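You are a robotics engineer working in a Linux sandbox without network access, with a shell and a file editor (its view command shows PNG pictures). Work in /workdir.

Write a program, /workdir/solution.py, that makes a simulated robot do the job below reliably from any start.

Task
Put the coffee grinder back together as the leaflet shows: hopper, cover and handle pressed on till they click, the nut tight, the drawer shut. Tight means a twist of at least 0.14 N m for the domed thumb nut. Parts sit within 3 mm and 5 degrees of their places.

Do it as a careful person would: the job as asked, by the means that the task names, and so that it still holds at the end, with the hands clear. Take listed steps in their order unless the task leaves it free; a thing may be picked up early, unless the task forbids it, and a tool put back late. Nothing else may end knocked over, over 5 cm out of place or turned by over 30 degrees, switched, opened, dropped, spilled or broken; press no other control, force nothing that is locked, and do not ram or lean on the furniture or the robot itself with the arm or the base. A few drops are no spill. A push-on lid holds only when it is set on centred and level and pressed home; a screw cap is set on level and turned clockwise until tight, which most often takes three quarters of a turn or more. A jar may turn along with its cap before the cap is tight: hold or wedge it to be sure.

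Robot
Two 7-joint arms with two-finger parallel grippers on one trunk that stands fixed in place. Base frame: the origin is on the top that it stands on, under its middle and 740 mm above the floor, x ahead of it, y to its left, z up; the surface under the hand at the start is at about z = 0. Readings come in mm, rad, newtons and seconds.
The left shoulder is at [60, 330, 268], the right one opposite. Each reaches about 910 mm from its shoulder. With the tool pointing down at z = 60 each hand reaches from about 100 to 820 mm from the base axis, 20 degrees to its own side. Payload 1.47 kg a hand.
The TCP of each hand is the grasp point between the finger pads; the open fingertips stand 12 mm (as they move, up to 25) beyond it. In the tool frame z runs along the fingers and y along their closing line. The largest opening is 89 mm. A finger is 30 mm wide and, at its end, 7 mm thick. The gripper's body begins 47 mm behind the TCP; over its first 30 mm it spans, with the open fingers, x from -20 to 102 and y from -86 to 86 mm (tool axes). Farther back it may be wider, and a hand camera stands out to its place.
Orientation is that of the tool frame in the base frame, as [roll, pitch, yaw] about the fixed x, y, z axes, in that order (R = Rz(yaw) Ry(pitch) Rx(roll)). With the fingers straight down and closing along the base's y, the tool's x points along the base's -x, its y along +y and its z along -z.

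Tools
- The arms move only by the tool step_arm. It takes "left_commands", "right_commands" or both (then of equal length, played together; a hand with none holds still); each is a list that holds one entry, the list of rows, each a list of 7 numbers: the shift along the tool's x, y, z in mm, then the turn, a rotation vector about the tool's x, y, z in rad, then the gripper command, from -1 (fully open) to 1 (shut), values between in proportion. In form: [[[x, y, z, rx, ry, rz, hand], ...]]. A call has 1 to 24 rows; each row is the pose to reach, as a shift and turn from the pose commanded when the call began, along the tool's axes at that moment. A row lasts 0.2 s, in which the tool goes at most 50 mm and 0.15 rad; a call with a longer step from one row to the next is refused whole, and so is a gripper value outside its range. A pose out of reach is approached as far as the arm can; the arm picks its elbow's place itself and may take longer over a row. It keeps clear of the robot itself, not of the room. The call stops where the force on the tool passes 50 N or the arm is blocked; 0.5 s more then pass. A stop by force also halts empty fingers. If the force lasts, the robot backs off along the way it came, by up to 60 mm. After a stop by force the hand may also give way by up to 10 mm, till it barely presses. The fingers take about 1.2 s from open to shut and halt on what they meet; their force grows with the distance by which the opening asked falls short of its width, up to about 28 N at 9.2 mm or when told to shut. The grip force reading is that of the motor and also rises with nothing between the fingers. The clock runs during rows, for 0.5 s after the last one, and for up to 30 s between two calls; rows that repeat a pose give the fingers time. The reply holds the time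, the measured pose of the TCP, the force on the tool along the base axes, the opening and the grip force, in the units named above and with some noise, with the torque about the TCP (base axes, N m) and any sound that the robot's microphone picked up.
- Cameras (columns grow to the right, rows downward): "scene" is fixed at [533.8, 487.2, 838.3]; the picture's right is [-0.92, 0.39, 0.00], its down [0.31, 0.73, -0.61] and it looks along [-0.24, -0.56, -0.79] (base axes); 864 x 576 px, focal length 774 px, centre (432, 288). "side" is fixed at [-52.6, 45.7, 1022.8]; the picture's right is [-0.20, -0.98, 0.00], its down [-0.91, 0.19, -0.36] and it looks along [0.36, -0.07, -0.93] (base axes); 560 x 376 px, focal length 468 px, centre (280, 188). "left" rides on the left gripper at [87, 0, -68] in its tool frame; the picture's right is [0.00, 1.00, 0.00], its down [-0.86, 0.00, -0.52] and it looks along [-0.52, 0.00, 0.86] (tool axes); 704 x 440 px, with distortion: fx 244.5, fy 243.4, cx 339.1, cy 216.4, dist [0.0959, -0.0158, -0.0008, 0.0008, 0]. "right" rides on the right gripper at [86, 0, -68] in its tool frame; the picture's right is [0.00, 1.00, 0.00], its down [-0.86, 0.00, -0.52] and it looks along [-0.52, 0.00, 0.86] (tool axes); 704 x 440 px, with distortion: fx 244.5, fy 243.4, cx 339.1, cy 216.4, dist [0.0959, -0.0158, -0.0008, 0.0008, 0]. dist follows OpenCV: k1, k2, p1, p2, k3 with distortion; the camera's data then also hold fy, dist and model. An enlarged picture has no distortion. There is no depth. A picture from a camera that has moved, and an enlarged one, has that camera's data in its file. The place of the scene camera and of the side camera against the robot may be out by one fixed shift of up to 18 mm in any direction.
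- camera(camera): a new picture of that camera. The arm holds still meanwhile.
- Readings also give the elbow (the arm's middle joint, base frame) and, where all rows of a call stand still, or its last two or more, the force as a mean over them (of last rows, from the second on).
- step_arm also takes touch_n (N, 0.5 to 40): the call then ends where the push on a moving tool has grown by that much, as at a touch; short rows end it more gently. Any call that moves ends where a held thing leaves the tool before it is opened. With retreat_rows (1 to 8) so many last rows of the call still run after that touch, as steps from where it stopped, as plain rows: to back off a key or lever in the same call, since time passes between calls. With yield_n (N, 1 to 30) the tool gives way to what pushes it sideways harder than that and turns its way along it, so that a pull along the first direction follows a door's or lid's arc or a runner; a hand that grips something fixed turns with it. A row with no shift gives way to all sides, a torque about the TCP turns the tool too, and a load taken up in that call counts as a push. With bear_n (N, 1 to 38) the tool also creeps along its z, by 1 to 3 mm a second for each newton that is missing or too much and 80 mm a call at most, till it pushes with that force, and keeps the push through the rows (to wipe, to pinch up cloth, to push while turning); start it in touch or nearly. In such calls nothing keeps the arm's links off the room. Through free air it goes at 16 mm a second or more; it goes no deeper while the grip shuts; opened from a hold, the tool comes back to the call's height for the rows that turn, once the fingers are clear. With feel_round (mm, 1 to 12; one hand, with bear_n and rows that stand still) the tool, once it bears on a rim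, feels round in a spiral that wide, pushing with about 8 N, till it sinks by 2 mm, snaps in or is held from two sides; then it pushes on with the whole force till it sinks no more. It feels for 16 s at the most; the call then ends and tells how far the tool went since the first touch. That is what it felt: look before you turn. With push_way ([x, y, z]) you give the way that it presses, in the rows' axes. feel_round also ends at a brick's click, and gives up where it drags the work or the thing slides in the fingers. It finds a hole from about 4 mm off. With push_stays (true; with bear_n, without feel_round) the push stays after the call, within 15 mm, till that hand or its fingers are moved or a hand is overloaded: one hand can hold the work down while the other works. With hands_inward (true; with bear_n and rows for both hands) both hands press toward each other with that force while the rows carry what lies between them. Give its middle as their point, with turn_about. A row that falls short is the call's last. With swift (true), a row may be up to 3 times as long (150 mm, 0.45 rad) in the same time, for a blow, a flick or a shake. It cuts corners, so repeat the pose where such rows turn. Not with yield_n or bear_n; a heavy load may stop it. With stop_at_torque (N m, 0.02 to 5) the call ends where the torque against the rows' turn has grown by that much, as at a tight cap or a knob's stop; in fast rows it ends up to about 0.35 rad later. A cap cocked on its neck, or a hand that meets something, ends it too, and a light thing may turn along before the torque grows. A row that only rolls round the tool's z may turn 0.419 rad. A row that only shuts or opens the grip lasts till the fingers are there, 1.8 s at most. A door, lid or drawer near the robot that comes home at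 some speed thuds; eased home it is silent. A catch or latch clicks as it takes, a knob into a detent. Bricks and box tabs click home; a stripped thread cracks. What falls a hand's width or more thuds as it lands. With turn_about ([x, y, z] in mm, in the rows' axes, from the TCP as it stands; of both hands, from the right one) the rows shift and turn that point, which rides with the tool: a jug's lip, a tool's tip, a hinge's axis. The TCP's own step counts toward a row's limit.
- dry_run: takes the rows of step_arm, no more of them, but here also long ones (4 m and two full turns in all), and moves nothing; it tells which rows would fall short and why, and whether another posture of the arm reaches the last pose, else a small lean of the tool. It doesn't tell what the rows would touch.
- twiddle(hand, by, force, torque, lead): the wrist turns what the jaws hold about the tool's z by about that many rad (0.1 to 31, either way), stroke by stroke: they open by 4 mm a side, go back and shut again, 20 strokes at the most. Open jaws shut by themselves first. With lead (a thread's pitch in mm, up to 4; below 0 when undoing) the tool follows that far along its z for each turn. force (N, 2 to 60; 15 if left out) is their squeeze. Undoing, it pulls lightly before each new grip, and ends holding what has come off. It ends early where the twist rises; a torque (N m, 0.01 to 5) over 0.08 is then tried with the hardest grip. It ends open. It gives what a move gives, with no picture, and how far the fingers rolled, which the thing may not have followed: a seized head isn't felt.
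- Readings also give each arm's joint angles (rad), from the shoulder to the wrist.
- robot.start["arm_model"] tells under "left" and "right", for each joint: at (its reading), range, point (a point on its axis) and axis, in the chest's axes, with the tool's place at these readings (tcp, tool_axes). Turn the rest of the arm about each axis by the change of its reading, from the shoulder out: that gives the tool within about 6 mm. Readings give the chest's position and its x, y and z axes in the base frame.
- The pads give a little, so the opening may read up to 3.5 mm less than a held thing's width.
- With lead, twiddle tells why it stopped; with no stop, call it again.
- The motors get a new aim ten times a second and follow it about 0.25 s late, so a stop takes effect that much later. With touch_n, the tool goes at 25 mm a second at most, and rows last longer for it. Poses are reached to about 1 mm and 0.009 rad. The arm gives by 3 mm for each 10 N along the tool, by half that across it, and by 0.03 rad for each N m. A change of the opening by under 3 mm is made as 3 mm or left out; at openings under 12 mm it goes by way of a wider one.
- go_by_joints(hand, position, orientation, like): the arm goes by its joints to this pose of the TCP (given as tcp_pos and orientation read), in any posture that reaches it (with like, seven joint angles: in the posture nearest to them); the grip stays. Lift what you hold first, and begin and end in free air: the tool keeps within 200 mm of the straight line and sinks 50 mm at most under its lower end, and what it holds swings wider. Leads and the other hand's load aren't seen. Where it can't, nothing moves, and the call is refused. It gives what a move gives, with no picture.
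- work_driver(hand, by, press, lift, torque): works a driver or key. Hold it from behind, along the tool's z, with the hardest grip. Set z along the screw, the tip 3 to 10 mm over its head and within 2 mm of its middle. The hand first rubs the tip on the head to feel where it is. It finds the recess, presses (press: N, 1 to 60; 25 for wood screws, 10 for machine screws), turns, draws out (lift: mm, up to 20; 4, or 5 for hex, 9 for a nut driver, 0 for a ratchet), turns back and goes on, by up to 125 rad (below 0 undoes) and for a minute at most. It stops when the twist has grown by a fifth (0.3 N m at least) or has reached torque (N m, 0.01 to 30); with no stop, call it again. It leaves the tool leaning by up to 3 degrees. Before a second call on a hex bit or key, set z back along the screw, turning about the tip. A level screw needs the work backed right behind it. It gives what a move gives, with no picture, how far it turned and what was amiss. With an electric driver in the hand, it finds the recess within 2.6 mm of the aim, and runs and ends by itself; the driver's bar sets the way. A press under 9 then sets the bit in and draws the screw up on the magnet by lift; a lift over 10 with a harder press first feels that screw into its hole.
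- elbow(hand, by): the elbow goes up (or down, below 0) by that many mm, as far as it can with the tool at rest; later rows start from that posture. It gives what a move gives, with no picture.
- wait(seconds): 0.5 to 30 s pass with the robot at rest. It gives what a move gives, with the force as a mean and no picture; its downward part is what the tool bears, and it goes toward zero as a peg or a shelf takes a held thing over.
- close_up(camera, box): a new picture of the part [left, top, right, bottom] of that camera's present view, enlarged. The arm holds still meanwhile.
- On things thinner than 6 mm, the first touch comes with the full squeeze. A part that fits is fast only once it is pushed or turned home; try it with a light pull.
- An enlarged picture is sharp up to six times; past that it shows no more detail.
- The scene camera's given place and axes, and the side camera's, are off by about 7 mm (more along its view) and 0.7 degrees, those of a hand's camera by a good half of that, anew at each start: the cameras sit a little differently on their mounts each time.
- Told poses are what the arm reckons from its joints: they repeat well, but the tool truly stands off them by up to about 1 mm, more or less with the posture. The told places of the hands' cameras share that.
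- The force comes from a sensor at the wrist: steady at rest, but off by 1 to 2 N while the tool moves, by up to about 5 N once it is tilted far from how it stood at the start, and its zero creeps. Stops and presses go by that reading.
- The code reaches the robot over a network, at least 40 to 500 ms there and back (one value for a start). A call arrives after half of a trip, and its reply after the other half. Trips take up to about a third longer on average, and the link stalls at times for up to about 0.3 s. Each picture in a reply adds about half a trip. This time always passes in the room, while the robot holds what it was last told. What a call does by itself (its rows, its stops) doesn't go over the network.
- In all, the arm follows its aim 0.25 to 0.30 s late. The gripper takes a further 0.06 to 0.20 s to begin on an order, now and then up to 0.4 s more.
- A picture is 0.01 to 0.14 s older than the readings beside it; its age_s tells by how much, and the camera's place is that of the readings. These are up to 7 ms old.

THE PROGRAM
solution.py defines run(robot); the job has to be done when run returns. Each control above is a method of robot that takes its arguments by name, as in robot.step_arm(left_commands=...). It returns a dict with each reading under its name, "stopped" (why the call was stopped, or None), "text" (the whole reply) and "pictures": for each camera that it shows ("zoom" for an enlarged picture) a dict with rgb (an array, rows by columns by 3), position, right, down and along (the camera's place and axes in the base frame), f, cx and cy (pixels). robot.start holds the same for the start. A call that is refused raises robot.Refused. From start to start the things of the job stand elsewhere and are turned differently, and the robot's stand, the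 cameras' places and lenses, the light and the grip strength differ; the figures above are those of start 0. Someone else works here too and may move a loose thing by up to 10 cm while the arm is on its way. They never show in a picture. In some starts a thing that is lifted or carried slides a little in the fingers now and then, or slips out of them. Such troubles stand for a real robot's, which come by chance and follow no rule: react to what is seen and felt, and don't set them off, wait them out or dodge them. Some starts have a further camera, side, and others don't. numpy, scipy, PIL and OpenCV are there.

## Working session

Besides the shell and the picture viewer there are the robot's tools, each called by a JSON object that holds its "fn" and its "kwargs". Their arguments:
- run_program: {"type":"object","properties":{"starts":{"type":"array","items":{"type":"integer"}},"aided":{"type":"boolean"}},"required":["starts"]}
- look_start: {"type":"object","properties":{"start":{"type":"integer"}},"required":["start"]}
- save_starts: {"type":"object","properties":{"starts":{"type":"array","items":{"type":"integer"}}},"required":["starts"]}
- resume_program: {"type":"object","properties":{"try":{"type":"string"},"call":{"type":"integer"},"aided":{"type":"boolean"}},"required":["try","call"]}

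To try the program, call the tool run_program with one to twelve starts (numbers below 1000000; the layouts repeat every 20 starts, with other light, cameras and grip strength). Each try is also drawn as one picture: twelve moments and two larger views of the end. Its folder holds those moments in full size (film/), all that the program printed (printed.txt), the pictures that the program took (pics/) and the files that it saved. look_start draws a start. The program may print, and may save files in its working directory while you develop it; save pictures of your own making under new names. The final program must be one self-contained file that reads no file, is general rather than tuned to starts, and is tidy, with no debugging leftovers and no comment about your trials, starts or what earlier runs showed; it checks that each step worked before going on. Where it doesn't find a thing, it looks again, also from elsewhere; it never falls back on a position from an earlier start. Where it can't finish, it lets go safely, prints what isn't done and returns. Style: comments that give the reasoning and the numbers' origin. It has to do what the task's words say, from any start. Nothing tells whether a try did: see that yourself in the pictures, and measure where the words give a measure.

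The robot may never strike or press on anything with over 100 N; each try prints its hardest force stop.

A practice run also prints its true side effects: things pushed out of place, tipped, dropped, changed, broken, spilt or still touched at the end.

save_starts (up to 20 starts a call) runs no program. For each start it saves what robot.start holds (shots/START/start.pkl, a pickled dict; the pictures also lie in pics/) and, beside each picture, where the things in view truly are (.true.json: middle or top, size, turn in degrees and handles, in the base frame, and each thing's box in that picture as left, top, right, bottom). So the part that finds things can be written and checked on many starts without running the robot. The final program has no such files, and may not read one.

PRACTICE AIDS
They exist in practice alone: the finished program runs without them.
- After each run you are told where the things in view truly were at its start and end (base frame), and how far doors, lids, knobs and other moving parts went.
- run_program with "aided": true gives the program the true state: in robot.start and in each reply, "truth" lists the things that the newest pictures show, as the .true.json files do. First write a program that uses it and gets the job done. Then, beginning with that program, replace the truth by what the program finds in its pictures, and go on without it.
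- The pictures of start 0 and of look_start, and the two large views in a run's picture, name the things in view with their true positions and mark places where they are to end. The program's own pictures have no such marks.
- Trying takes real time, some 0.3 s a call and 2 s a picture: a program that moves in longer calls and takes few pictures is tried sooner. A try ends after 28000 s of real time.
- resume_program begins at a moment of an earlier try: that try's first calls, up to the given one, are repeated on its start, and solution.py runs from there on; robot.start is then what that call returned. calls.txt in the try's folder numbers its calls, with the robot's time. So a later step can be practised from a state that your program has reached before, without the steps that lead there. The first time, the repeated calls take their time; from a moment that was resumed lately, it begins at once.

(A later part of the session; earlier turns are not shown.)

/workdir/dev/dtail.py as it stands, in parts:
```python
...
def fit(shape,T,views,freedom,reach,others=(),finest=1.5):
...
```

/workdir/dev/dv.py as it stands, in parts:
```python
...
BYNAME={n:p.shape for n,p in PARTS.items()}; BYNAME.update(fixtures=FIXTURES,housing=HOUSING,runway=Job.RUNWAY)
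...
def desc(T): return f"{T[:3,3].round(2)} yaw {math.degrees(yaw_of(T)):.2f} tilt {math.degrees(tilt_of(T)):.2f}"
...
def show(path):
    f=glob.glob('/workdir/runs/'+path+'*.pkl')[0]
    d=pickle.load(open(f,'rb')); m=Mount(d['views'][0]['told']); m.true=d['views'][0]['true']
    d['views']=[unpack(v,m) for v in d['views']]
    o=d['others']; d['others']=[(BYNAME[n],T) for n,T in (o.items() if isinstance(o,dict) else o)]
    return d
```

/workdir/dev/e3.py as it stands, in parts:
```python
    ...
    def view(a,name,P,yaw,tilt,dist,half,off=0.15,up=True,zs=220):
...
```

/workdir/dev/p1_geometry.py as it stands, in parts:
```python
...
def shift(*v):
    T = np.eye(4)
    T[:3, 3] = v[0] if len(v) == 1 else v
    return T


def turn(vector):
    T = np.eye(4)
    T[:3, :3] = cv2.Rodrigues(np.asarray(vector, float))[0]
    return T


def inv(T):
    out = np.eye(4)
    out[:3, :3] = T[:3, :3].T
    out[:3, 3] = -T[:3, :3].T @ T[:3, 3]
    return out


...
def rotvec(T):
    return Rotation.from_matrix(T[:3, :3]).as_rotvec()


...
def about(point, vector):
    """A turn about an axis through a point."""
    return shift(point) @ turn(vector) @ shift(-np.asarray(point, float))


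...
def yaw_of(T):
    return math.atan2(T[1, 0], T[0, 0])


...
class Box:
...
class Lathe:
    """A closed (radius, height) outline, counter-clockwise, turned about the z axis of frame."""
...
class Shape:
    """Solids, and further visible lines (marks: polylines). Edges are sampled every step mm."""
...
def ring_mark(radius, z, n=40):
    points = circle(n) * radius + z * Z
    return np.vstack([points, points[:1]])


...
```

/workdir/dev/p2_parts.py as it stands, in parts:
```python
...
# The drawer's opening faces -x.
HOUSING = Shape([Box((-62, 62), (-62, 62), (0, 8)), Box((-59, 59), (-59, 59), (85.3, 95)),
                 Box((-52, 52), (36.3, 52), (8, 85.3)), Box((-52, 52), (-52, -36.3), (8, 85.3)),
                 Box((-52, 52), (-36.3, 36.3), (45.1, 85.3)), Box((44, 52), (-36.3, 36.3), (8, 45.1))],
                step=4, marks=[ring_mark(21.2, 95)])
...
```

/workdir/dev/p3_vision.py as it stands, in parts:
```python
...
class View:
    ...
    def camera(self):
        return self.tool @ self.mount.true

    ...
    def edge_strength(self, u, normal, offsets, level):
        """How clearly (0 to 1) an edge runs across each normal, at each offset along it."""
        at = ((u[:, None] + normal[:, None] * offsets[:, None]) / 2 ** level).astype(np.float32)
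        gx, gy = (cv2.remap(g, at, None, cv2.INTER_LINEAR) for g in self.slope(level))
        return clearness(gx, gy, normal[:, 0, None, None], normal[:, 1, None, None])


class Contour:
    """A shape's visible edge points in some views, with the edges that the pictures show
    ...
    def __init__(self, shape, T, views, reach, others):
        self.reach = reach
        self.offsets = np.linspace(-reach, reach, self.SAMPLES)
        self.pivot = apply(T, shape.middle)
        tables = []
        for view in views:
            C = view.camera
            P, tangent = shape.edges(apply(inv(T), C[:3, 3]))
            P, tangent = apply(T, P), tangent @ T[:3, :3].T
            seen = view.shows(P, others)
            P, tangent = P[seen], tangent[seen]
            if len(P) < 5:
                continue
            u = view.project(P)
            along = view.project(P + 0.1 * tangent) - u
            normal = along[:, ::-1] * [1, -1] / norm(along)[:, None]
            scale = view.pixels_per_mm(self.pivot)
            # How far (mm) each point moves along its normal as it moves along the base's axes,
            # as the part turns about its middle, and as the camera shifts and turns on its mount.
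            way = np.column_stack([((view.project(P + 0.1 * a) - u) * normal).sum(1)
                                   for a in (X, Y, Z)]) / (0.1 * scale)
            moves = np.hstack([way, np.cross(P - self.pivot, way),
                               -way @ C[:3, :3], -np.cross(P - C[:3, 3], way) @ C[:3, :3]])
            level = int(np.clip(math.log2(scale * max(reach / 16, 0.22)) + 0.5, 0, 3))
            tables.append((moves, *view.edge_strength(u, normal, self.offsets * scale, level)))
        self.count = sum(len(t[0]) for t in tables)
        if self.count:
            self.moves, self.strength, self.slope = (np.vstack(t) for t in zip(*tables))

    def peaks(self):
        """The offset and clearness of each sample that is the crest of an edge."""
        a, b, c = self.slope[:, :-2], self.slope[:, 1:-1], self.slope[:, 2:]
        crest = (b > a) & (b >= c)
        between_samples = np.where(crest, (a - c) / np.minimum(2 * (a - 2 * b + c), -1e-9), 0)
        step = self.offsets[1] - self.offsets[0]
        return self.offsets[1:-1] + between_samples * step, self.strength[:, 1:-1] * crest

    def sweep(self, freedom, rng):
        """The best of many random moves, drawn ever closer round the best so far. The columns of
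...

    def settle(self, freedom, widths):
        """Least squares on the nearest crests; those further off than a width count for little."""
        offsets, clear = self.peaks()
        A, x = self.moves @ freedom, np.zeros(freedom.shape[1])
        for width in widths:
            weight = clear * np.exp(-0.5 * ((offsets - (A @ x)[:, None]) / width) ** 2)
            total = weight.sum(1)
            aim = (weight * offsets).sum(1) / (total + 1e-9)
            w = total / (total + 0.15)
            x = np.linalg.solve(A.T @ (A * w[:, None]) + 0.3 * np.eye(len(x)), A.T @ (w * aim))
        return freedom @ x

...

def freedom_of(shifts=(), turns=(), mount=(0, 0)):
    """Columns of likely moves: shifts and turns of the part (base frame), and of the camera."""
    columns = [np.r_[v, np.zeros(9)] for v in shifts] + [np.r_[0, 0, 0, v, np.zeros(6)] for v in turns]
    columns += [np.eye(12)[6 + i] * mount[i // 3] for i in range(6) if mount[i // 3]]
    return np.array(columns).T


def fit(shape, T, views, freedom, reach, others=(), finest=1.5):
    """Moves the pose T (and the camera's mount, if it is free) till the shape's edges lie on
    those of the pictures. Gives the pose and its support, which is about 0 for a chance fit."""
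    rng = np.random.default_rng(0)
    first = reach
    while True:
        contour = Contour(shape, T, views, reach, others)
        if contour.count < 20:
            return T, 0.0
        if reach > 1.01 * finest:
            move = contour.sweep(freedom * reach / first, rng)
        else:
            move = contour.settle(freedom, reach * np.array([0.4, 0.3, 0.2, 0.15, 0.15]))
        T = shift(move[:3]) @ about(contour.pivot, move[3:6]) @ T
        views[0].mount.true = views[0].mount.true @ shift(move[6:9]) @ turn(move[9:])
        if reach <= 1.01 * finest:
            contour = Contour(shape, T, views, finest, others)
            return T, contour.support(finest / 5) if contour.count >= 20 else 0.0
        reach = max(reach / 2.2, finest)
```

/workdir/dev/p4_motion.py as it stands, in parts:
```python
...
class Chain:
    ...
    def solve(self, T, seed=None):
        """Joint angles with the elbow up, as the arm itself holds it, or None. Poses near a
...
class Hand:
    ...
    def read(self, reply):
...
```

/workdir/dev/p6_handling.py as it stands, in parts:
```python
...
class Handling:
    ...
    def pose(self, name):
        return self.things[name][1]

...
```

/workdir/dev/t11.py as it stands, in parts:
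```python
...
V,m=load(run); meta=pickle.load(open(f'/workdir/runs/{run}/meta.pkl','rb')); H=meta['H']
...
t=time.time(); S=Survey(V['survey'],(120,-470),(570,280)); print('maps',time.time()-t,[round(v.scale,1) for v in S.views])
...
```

View /workdir/v/a.png

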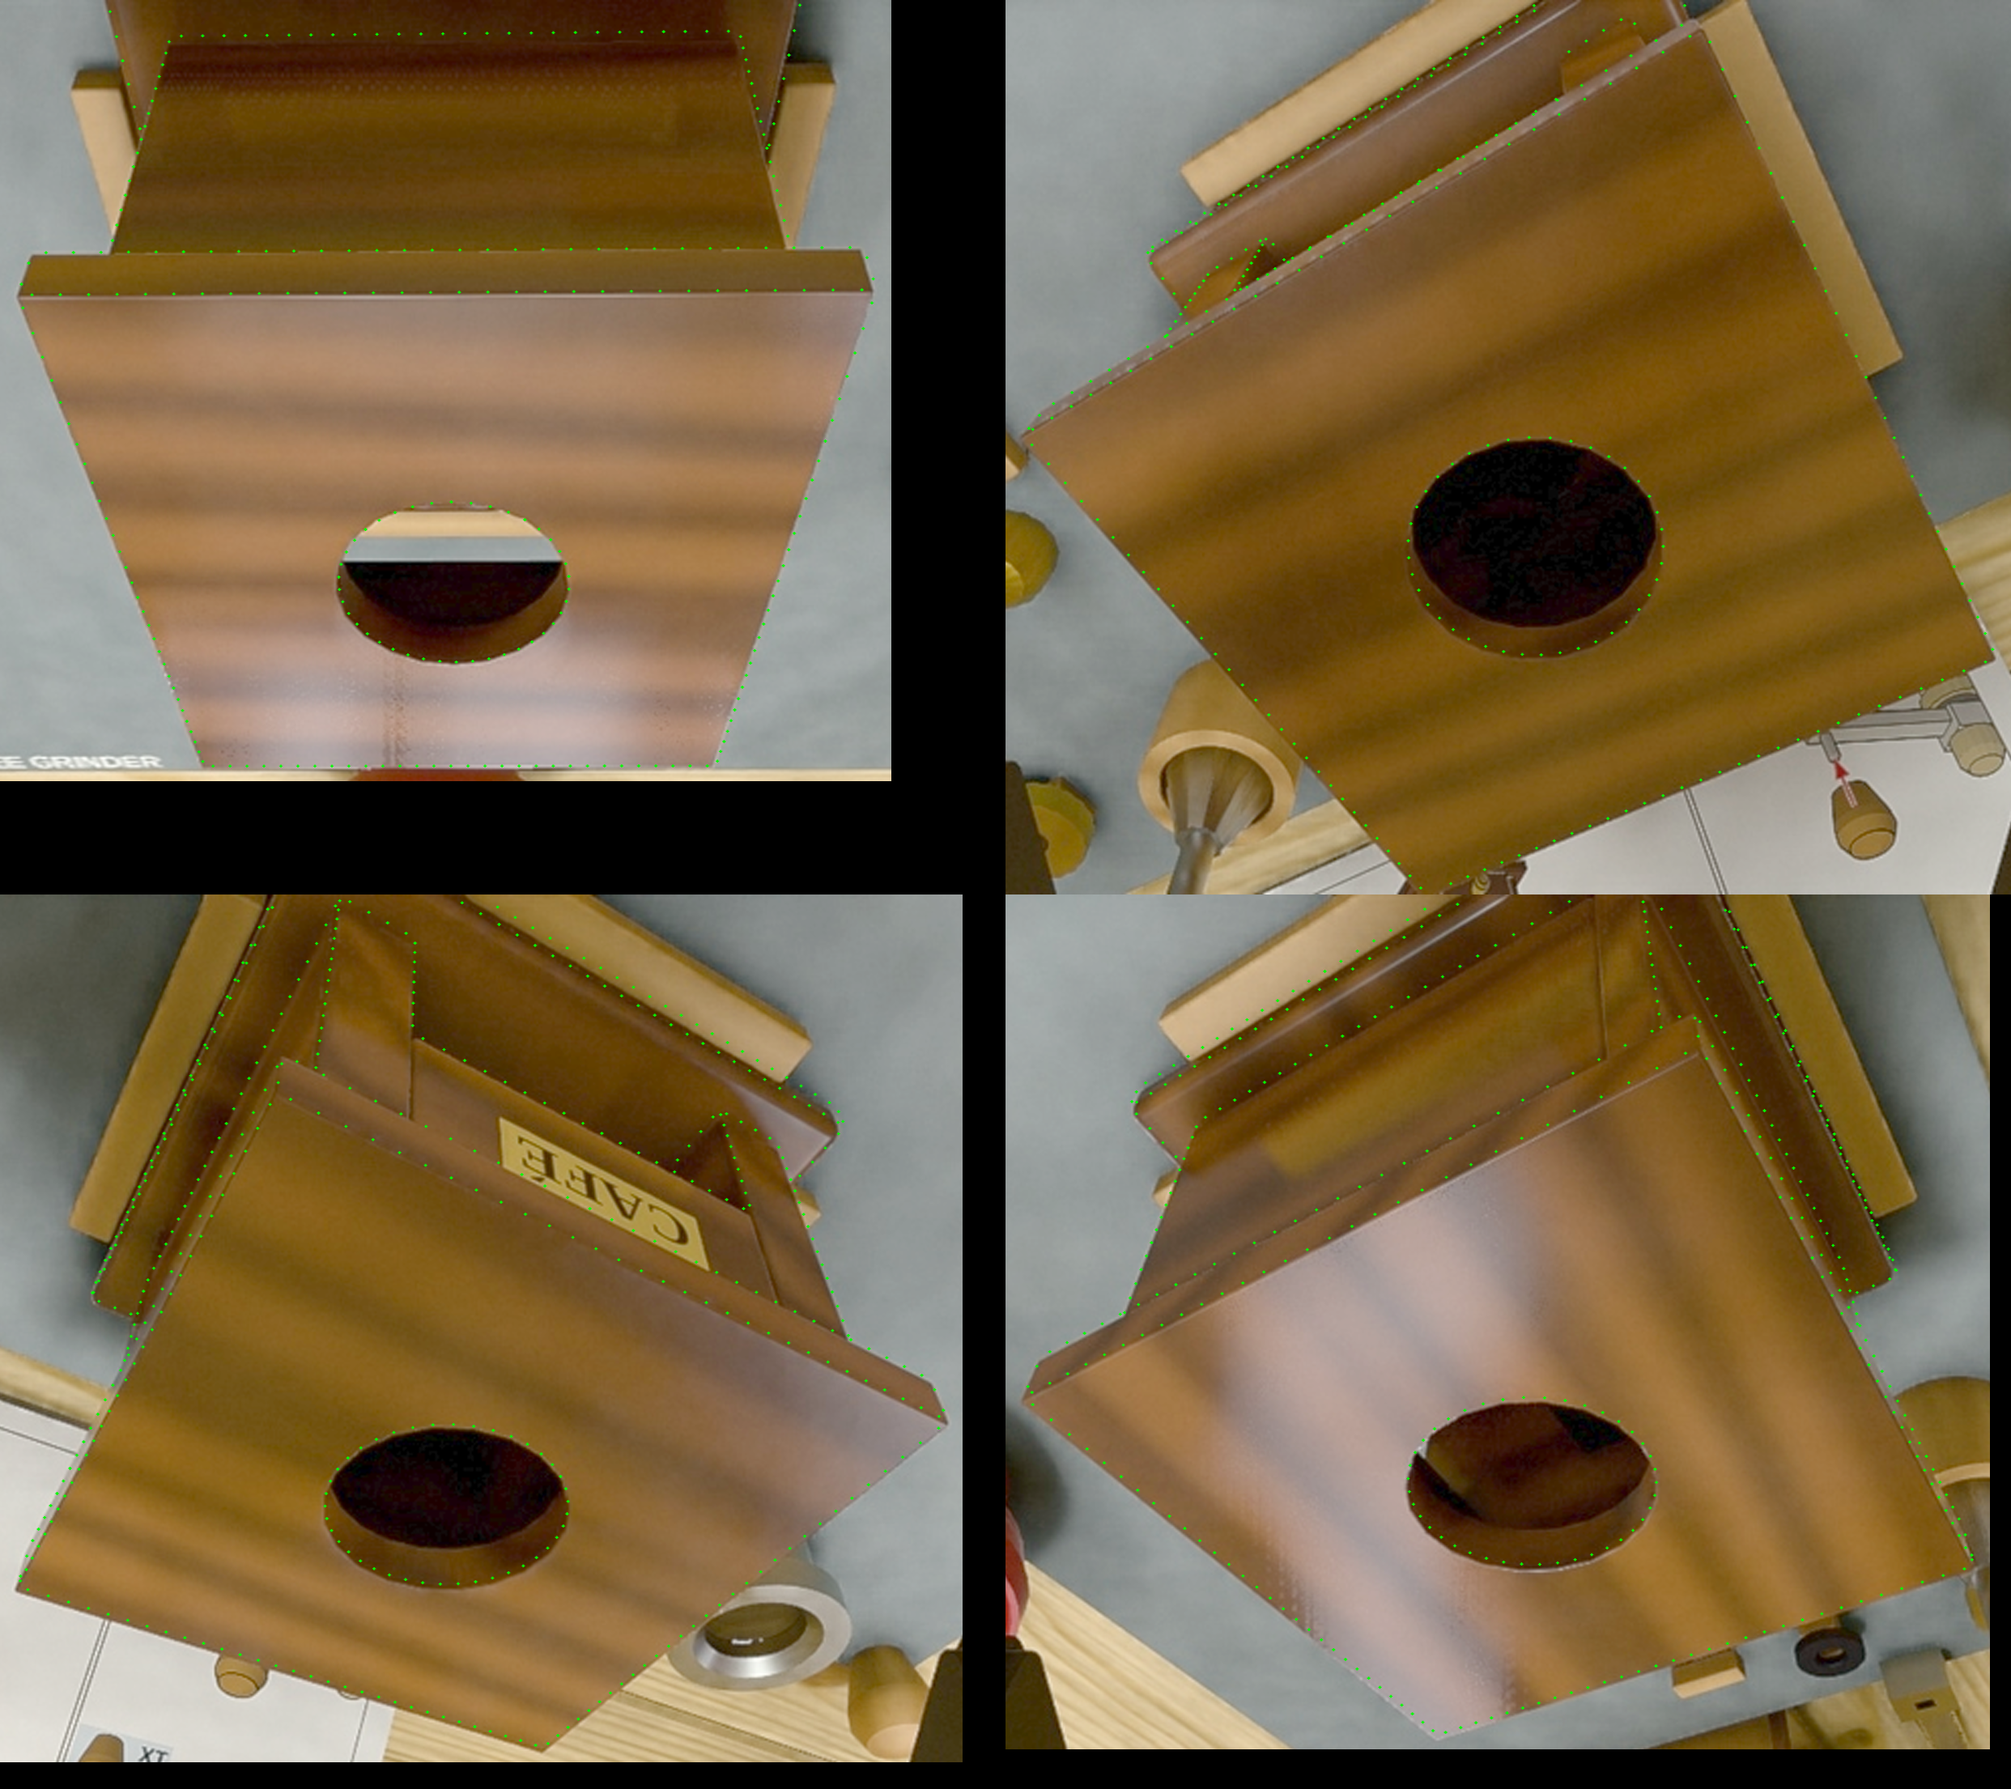

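```bash
cd /workdir; cat > dev/t17.py <<'E'
exec(open('/workdir/dev/dv.py').read())
true,Ts=pickle.load(open('/workdir/dev/b34.pkl','rb'))
def build(B=62,bh=10,P=59,p0=85.3,H=95,W=52,O=36.3,oh=45.1,r=21.2):
    return Shape([Box((-B, B), (-B, B), (0, bh)), Box((-P, P), (-P, P), (p0, H)),
                 Box((-W, W), (O, W), (bh, p0)), Box((-W, W), (-W, -O), (bh, p0)),
                 Box((-W, W), (-O, O), (oh, p0)), Box((44, W), (-O, O), (bh, oh))],
                step=4, marks=[ring_mark(r, H)])
V=[]
for k,T in (('0021_002',Ts[0]),('0325_056',Ts[5])):
    d=show('034_start0/show_'+k)
    for v in d['views']: v.mount.true=true; V.append([v,shift(T[0,3],T[1,3],10)@turn(yaw_of(T)*Z),d['others'] if k[1]=='3' else []])
par=dict(B=62,bh=10,P=59,p0=85.3,H=95,W=52,O=36.3,oh=45.1,r=21.2)
for r in range(4):
    sh=build(**par); ss=[]
    for e in V:
        v,T,o=e; C=v.camera
        e[1],s=fit(sh,T,[v],freedom_of([0.3*C[:3,0],0.3*C[:3,1]],0.002*np.eye(3)),2.5,o); ss.append(s)
    print(np.array(ss),np.mean(ss))
    for k in par:
        xs=par[k]+np.linspace(-1.5,1.5,7)/1.5**r; sc=[]
        for x in xs:
            s=build(**{**par,k:x}); tot=0
            for v,T,o in V:
                c=Contour(s,T,[v],1.5,o); off,cl=c.peaks(); tot+=(cl*np.exp(-0.5*(off/0.3)**2)).max(1).mean()
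            sc.append(tot)
        sc=np.array(sc); w=np.exp((sc-sc.max())/(np.ptp(sc)*0.15+1e-6)); par[k]=round(float(w@xs/w.sum()),2)
    print(par,flush=True)
for v,T,o in V: print(desc(T), (v.camera[:3,2]).round(2))
E
time python3 dev/t17.py
```

```text
[0.4  0.46 0.32 0.28 0.34 0.59 0.48 0.4  0.43] 0.4113602729251345
{'B': 61.55, 'bh': 9.27, 'P': 59.02, 'p0': 85.05, 'H': 95.11, 'W': 52.0, 'O': 36.3, 'oh': 44.99, 'r': 21.2}
[0.37 0.48 0.39 0.37 0.38 0.61 0.52 0.45 0.49] 0.45235322853582655
{'B': 61.59, 'bh': 9.18, 'P': 59.03, 'p0': 85.09, 'H': 95.14, 'W': 51.99, 'O': 36.47, 'oh': 44.97, 'r': 21.2}
[0.37 0.48 0.42 0.38 0.38 0.61 0.52 0.45 0.49] 0.45720576389620365
{'B': 61.58, 'bh': 9.23, 'P': 59.04, 'p0': 85.14, 'H': 95.15, 'W': 52.0, 'O': 36.54, 'oh': 45.01, 'r': 21.2}
[0.36 0.48 0.43 0.38 0.38 0.61 0.53 0.47 0.5 ] 0.45999554076817056
{'B': 61.58, 'bh': 9.33, 'P': 59.06, 'p0': 85.21, 'H': 95.15, 'W': 52.01, 'O': 36.6, 'oh': 45.05, 'r': 21.19}
[419.29 -55.66  10.42] yaw -0.03 tilt 0.26 [-0.86  0.01 -0.5 ]
[420.06 -55.26  10.8 ] yaw -0.11 tilt 0.35 [ 0.01  0.86 -0.5 ]
[420.26 -56.78  10.29] yaw -0.07 tilt 0.47 [ 0.44 -0.27 -0.86]
[420.62 -55.82  10.54] yaw -0.15 tilt 0.36 [ 0.62  0.35 -0.7 ]
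[419.23 -56.57  10.6 ] yaw -0.07 tilt 0.25 [-0.37 -0.61 -0.7 ]
[419.52 -56.04  10.11] yaw 0.02 tilt 0.07 [-0.45 -0.25 -0.86]
[421.7  -56.15  10.34] yaw -0.08 tilt 0.32 [ 0.86 -0.01 -0.51]
[420.56 -55.25  10.34] yaw -0.02 tilt 0.23 [-0.25  0.16 -0.96]
[421.11 -56.65  10.18] yaw -0.12 tilt 0.33 [-0.01 -0.71 -0.7 ]
real	0m16.009s
user	0m17.255s
sys	0m0.147s
```

```bash
cd /workdir; python3 - <<'E'
import re
p='dev/p3_vision.py'; s=open(p).read()
s=s.replace('''            tables.append((moves, *view.edge_strength(u, normal, self.offsets * scale, level)))
        self.count = sum(len(t[0]) for t in tables)
        if self.count:
            self.moves, self.strength, self.slope = (np.vstack(t) for t in zip(*tables))
''','''            # The arm stands off its reading by up to 1 mm, so each of several views may shift a little.
            slack = np.zeros((len(P), 2 * len(views)))
            slack[:, 2 * i:2 * i + 2] = normal * 0.5 * (len(views) > 1)
            # Neighbouring points share their errors: a view counts like 30 independent ones.
            tables.append((moves, slack, np.full(len(P), 30 / len(P)),
                           *view.edge_strength(u, normal, self.offsets * scale, level)))
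        self.count = sum(len(t[0]) for t in tables)
        if self.count:
            self.moves, self.slack, self.share, self.strength, self.slope = map(np.concatenate, zip(*tables))
''').replace("        for view in views:\n            C = view.camera","        for i, view in enumerate(views):\n            C = view.camera")
a=s.index("    def settle(self, freedom, widths):"); b=s.index("def freedom_of")
s=s[:a]+'''    def settle(self, freedom):
        """Least squares on the nearest crests, with an ever narrower reach. Gives the move and its
        support: the mean clearness of the edges on the contour, less that of those beside it."""
        offsets, clear = self.peaks()
        A = np.hstack([self.moves @ freedom, self.slack])
        x = np.zeros(A.shape[1])

        def near(width, beside=0.0):
            return clear * np.exp(-0.5 * (((offsets - (A @ x)[:, None]) / self.reach - beside) / width) ** 2)

        for width in (0.3, 0.25, 0.2, 0.15, 0.12, 0.1, 0.1):
            weight = near(width)
            total = weight.sum(1)
            aim = (weight * offsets).sum(1) / (total + 1e-9)
            w = self.share * total / (total + 0.15)
            x = np.linalg.solve(A.T @ (A * w[:, None]) + 0.1 * np.eye(len(x)), A.T @ (w * aim))
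        on, *off = (near(0.11, beside).max(1).mean() for beside in (0, -0.6, -0.4, 0.4, 0.6))
        return freedom @ x[:freedom.shape[1]], on - np.mean(off)


'''+s[b:]
a=s.index("def fit(")
s=s[:a]+'''class Match:
    """A fitted pose. Its support is about 0 for a chance fit. Its evidence also grows with the length
    of edge that is explained, which tells a part from itself turned over."""

    def __init__(self, pose, support=0.0, count=0):
        self.pose, self.support, self.evidence = pose, support, count * (support - 0.1)


def fit(shape, T, views, freedom, reach, others=(), finest=3.0):
    """Moves the pose T (and the camera's mount, if it is free) till the shape's edges lie on
    those of the pictures, looking for them first within reach and at last within finest mm."""
    rng = np.random.default_rng(0)
    first = reach
    while True:
        contour = Contour(shape, T, views, reach, others)
        if contour.count < 20:
            return Match(T)
        if reach > finest:
            move = contour.sweep(freedom * reach / first, rng)
        else:
            move, support = contour.settle(freedom)
        T = shift(move[:3]) @ about(contour.pivot, move[3:6]) @ T
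        views[0].mount.true = views[0].mount.true @ shift(move[6:9]) @ turn(move[9:])
        if reach <= finest:
            return Match(T, support, contour.count)
        reach = max(reach / 2.2, finest)
'''
open(p,'w').write(s)
p='dev/p2_parts.py'; s=open(p).read()
a=s.index("HOUSING = "); b=s.index("RING = ")
s=s[:a]+'''HOUSING = Shape([Box((-61.6, 61.6), (-61.6, 61.6), (0, 9.4)), Box((-59, 59), (-59, 59), (85.1, 95)),
                 Box((-52, 52), (36.6, 52), (9.4, 85.1)), Box((-52, 52), (-52, -36.6), (9.4, 85.1)),
                 Box((-52, 52), (-36.6, 36.6), (45, 85.1)), Box((44, 52), (-36.6, 36.6), (9.4, 45))],
                step=4, marks=[ring_mark(21.2, 95)])
# It slides in along +x; the origin lies under the back of its front panel.
DRAWER = Shape([Box((0, 93), (-34.5, 34.5), (0.4, 4.6)), Box((88.7, 93), (-34.5, 34.5), (0.4, 34.7)),
                Box((0, 93), (30.8, 34.5), (0.4, 34.7)), Box((0, 93), (-34.5, -30.8), (0.4, 34.7)),
                Box((-5.7, 0), (-39.4, 39.4), (0, 38.4)),
                Lathe([(0, 0), (5, 0), (7.9, 11), (7.9, 14), (5, 17.7), (0, 17.7)],
                      shift(-5.7, 0, 18.5) @ turn(-math.pi / 2 * Y))],
               step=3, marks=[[(0, 30.8, 4.6), (88.7, 30.8, 4.6), (88.7, -30.8, 4.6), (0, -30.8, 4.6)]])
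'''+s[b:]
open(p,'w').write(s)
E
cat > dev/t15.py <<'E'
exec(open('/workdir/dev/dv.py').read())
d=show('034_start0/show_0021_002'); V=d['views']; m=V[0].mount; m.true=m.told; T=d['T']
for reach in (14,8,4,3,3,3):
    k=reach/14
    r=fit(HOUSING,T,V,freedom_of([3*k*X,3*k*Y,0.5*Z],[0.02*k*Z],(4*k+0.5,0.01*k+0.002)),reach); T=r.pose
    E=inv(m.told)@m.true; print(round(r.support,2),desc(T),E[:3,3],np.degrees(rotvec(E)))
for true in (m.true,None):
  print()
  for k in ['0071_003','0071_005','0077_006','0077_008','0109_012','0127_017','0164_021','0164_023','0177_025','0177_026','0185_028','0185_029','0185_030','0235_039','0235_040','0289_047','0289_048','0301_051','0301_052','0331_057']:
    d=show('034_start0/show_'+k); sh=BYNAME[d['name']]; T=d['T2']
    if true is not None: d['views'][0].mount.true=true
    r=fit(sh,T,d['views'],d['freedom'],5,d['others'])
    print(k,d['name'],desc(r.pose),round(r.support,2),round(r.evidence))
E
python3 dev/t15.py
```

```text
0.44 [419.59 -55.86  10.18] yaw -0.13 tilt 0.00 [ 0.74  3.51 -0.72] [ 0.27 -0.54  0.17]
0.45 [419.63 -55.95  10.68] yaw -0.16 tilt 0.00 [ 0.78  3.83 -1.06] [ 0.26 -0.55  0.2 ]
0.44 [419.68 -56.01  11.09] yaw -0.18 tilt 0.00 [ 0.83  4.17 -1.36] [ 0.27 -0.56  0.2 ]
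0.45 [419.69 -56.04  11.19] yaw -0.19 tilt 0.00 [ 0.84  4.21 -1.43] [ 0.26 -0.57  0.22]
0.45 [419.69 -56.05  11.26] yaw -0.20 tilt 0.00 [ 0.88  4.26 -1.48] [ 0.26 -0.58  0.22]
0.45 [419.7  -56.06  11.3 ] yaw -0.21 tilt 0.00 [ 0.9   4.29 -1.51] [ 0.26 -0.58  0.23]

0071_003 drawer [ 376.27 -331.76    0.57] yaw 178.04 tilt 0.84 0.29 251
0071_005 drawer [ 376.1  -330.75   36.23] yaw 178.28 tilt 178.88 0.25 173
0077_006 hopper [216.67 -45.89  10.88] yaw -0.00 tilt 0.23 0.31 209
0077_008 hopper [216.12 -44.5   11.42] yaw 1.06 tilt 11.95 0.05 -53
0109_012 hopper [157.05  83.36   0.64] yaw 60.04 tilt 0.16 0.3 180
0127_017 hopper [157.69 109.89  15.47] yaw -90.30 tilt 57.11 0.11 5
0164_021 drawer [264.74  85.28  10.7 ] yaw -0.24 tilt 0.32 0.36 348
0164_023 drawer [353.55  84.81  45.86] yaw 179.69 tilt 179.55 0.3 223
0177_025 drawer [265.2   85.05  11.03] yaw -0.19 tilt 0.47 0.35 341
0177_026 drawer [265.42  85.58  45.37] yaw -0.54 tilt 179.20 0.29 212
0185_028 drawer [265.06  84.43  49.4 ] yaw 0.17 tilt 176.83 0.2 113
0185_029 drawer [265.29  85.39  11.  ] yaw -0.15 tilt 0.67 0.34 312
0185_030 drawer [353.68  85.08  10.73] yaw 179.71 tilt 0.85 0.27 227
0235_039 drawer [354.25  82.6   10.97] yaw 179.87 tilt 0.68 0.36 331
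0235_040 drawer [354.26  82.88  45.39] yaw 179.85 tilt 179.28 0.31 229
0289_047 drawer [311.68 -54.55  15.57] yaw -0.55 tilt 6.47 0.24 111
0289_048 drawer [ 334.88 -112.52   49.22] yaw 89.73 tilt 172.89 0.19 64
0301_051 drawer [393.31 -55.03  59.26] yaw 179.78 tilt 174.40 0.25 86
0301_052 drawer [312.09 -54.03  15.44] yaw -1.05 tilt 7.09 0.26 138
0331_057 drawer [368.37 -55.27  21.75] yaw -0.47 tilt 0.85 0.19 14

0071_003 drawer [ 376.3  -331.87   -0.72] yaw 178.19 tilt 0.83 0.28 246
0071_005 drawer [ 376.17 -330.75   34.88] yaw 178.73 tilt 178.82 0.22 143
0077_006 hopper [216.35 -45.75   9.8 ] yaw -0.00 tilt 0.20 0.3 198
0077_008 hopper [215.48 -44.31   9.96] yaw 0.86 tilt 11.18 0.05 -53
0109_012 hopper [156.9   83.31  -0.58] yaw 60.04 tilt 0.21 0.29 171
0127_017 hopper [157.55 109.83  13.99] yaw -90.31 tilt 56.99 0.11 10
0164_021 drawer [264.62  85.17   9.45] yaw -0.09 tilt 0.29 0.35 342
0164_023 drawer [353.31  84.84  44.51] yaw 179.80 tilt 179.59 0.3 217
0177_025 drawer [265.27  84.91   9.72] yaw -0.09 tilt 0.52 0.35 342
0177_026 drawer [265.63  85.21  43.45] yaw -0.37 tilt 179.28 0.29 213
0185_028 drawer [265.43  85.59  44.28] yaw -0.39 tilt 179.29 0.21 115
0185_029 drawer [265.23  85.12   9.72] yaw -0.01 tilt 0.70 0.34 315
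0185_030 drawer [353.56  85.07   9.58] yaw 179.91 tilt 0.77 0.27 227
0235_039 drawer [354.23  82.73   9.74] yaw -179.99 tilt 0.65 0.34 306
0235_040 drawer [354.32  82.89  43.88] yaw 179.96 tilt 179.30 0.3 220
0289_047 drawer [311.46 -54.47  13.85] yaw -0.47 tilt 6.31 0.24 114
0289_048 drawer [ 335.48 -112.25   54.78] yaw 89.93 tilt 173.94 0.18 61
0301_051 drawer [393.15 -55.03  57.79] yaw 179.93 tilt 174.51 0.27 98
0301_052 drawer [311.43 -54.49  14.25] yaw -0.60 tilt 6.40 0.27 145
0331_057 drawer [370.18 -53.16  16.38] yaw -0.35 tilt 1.23 0.22 18
```

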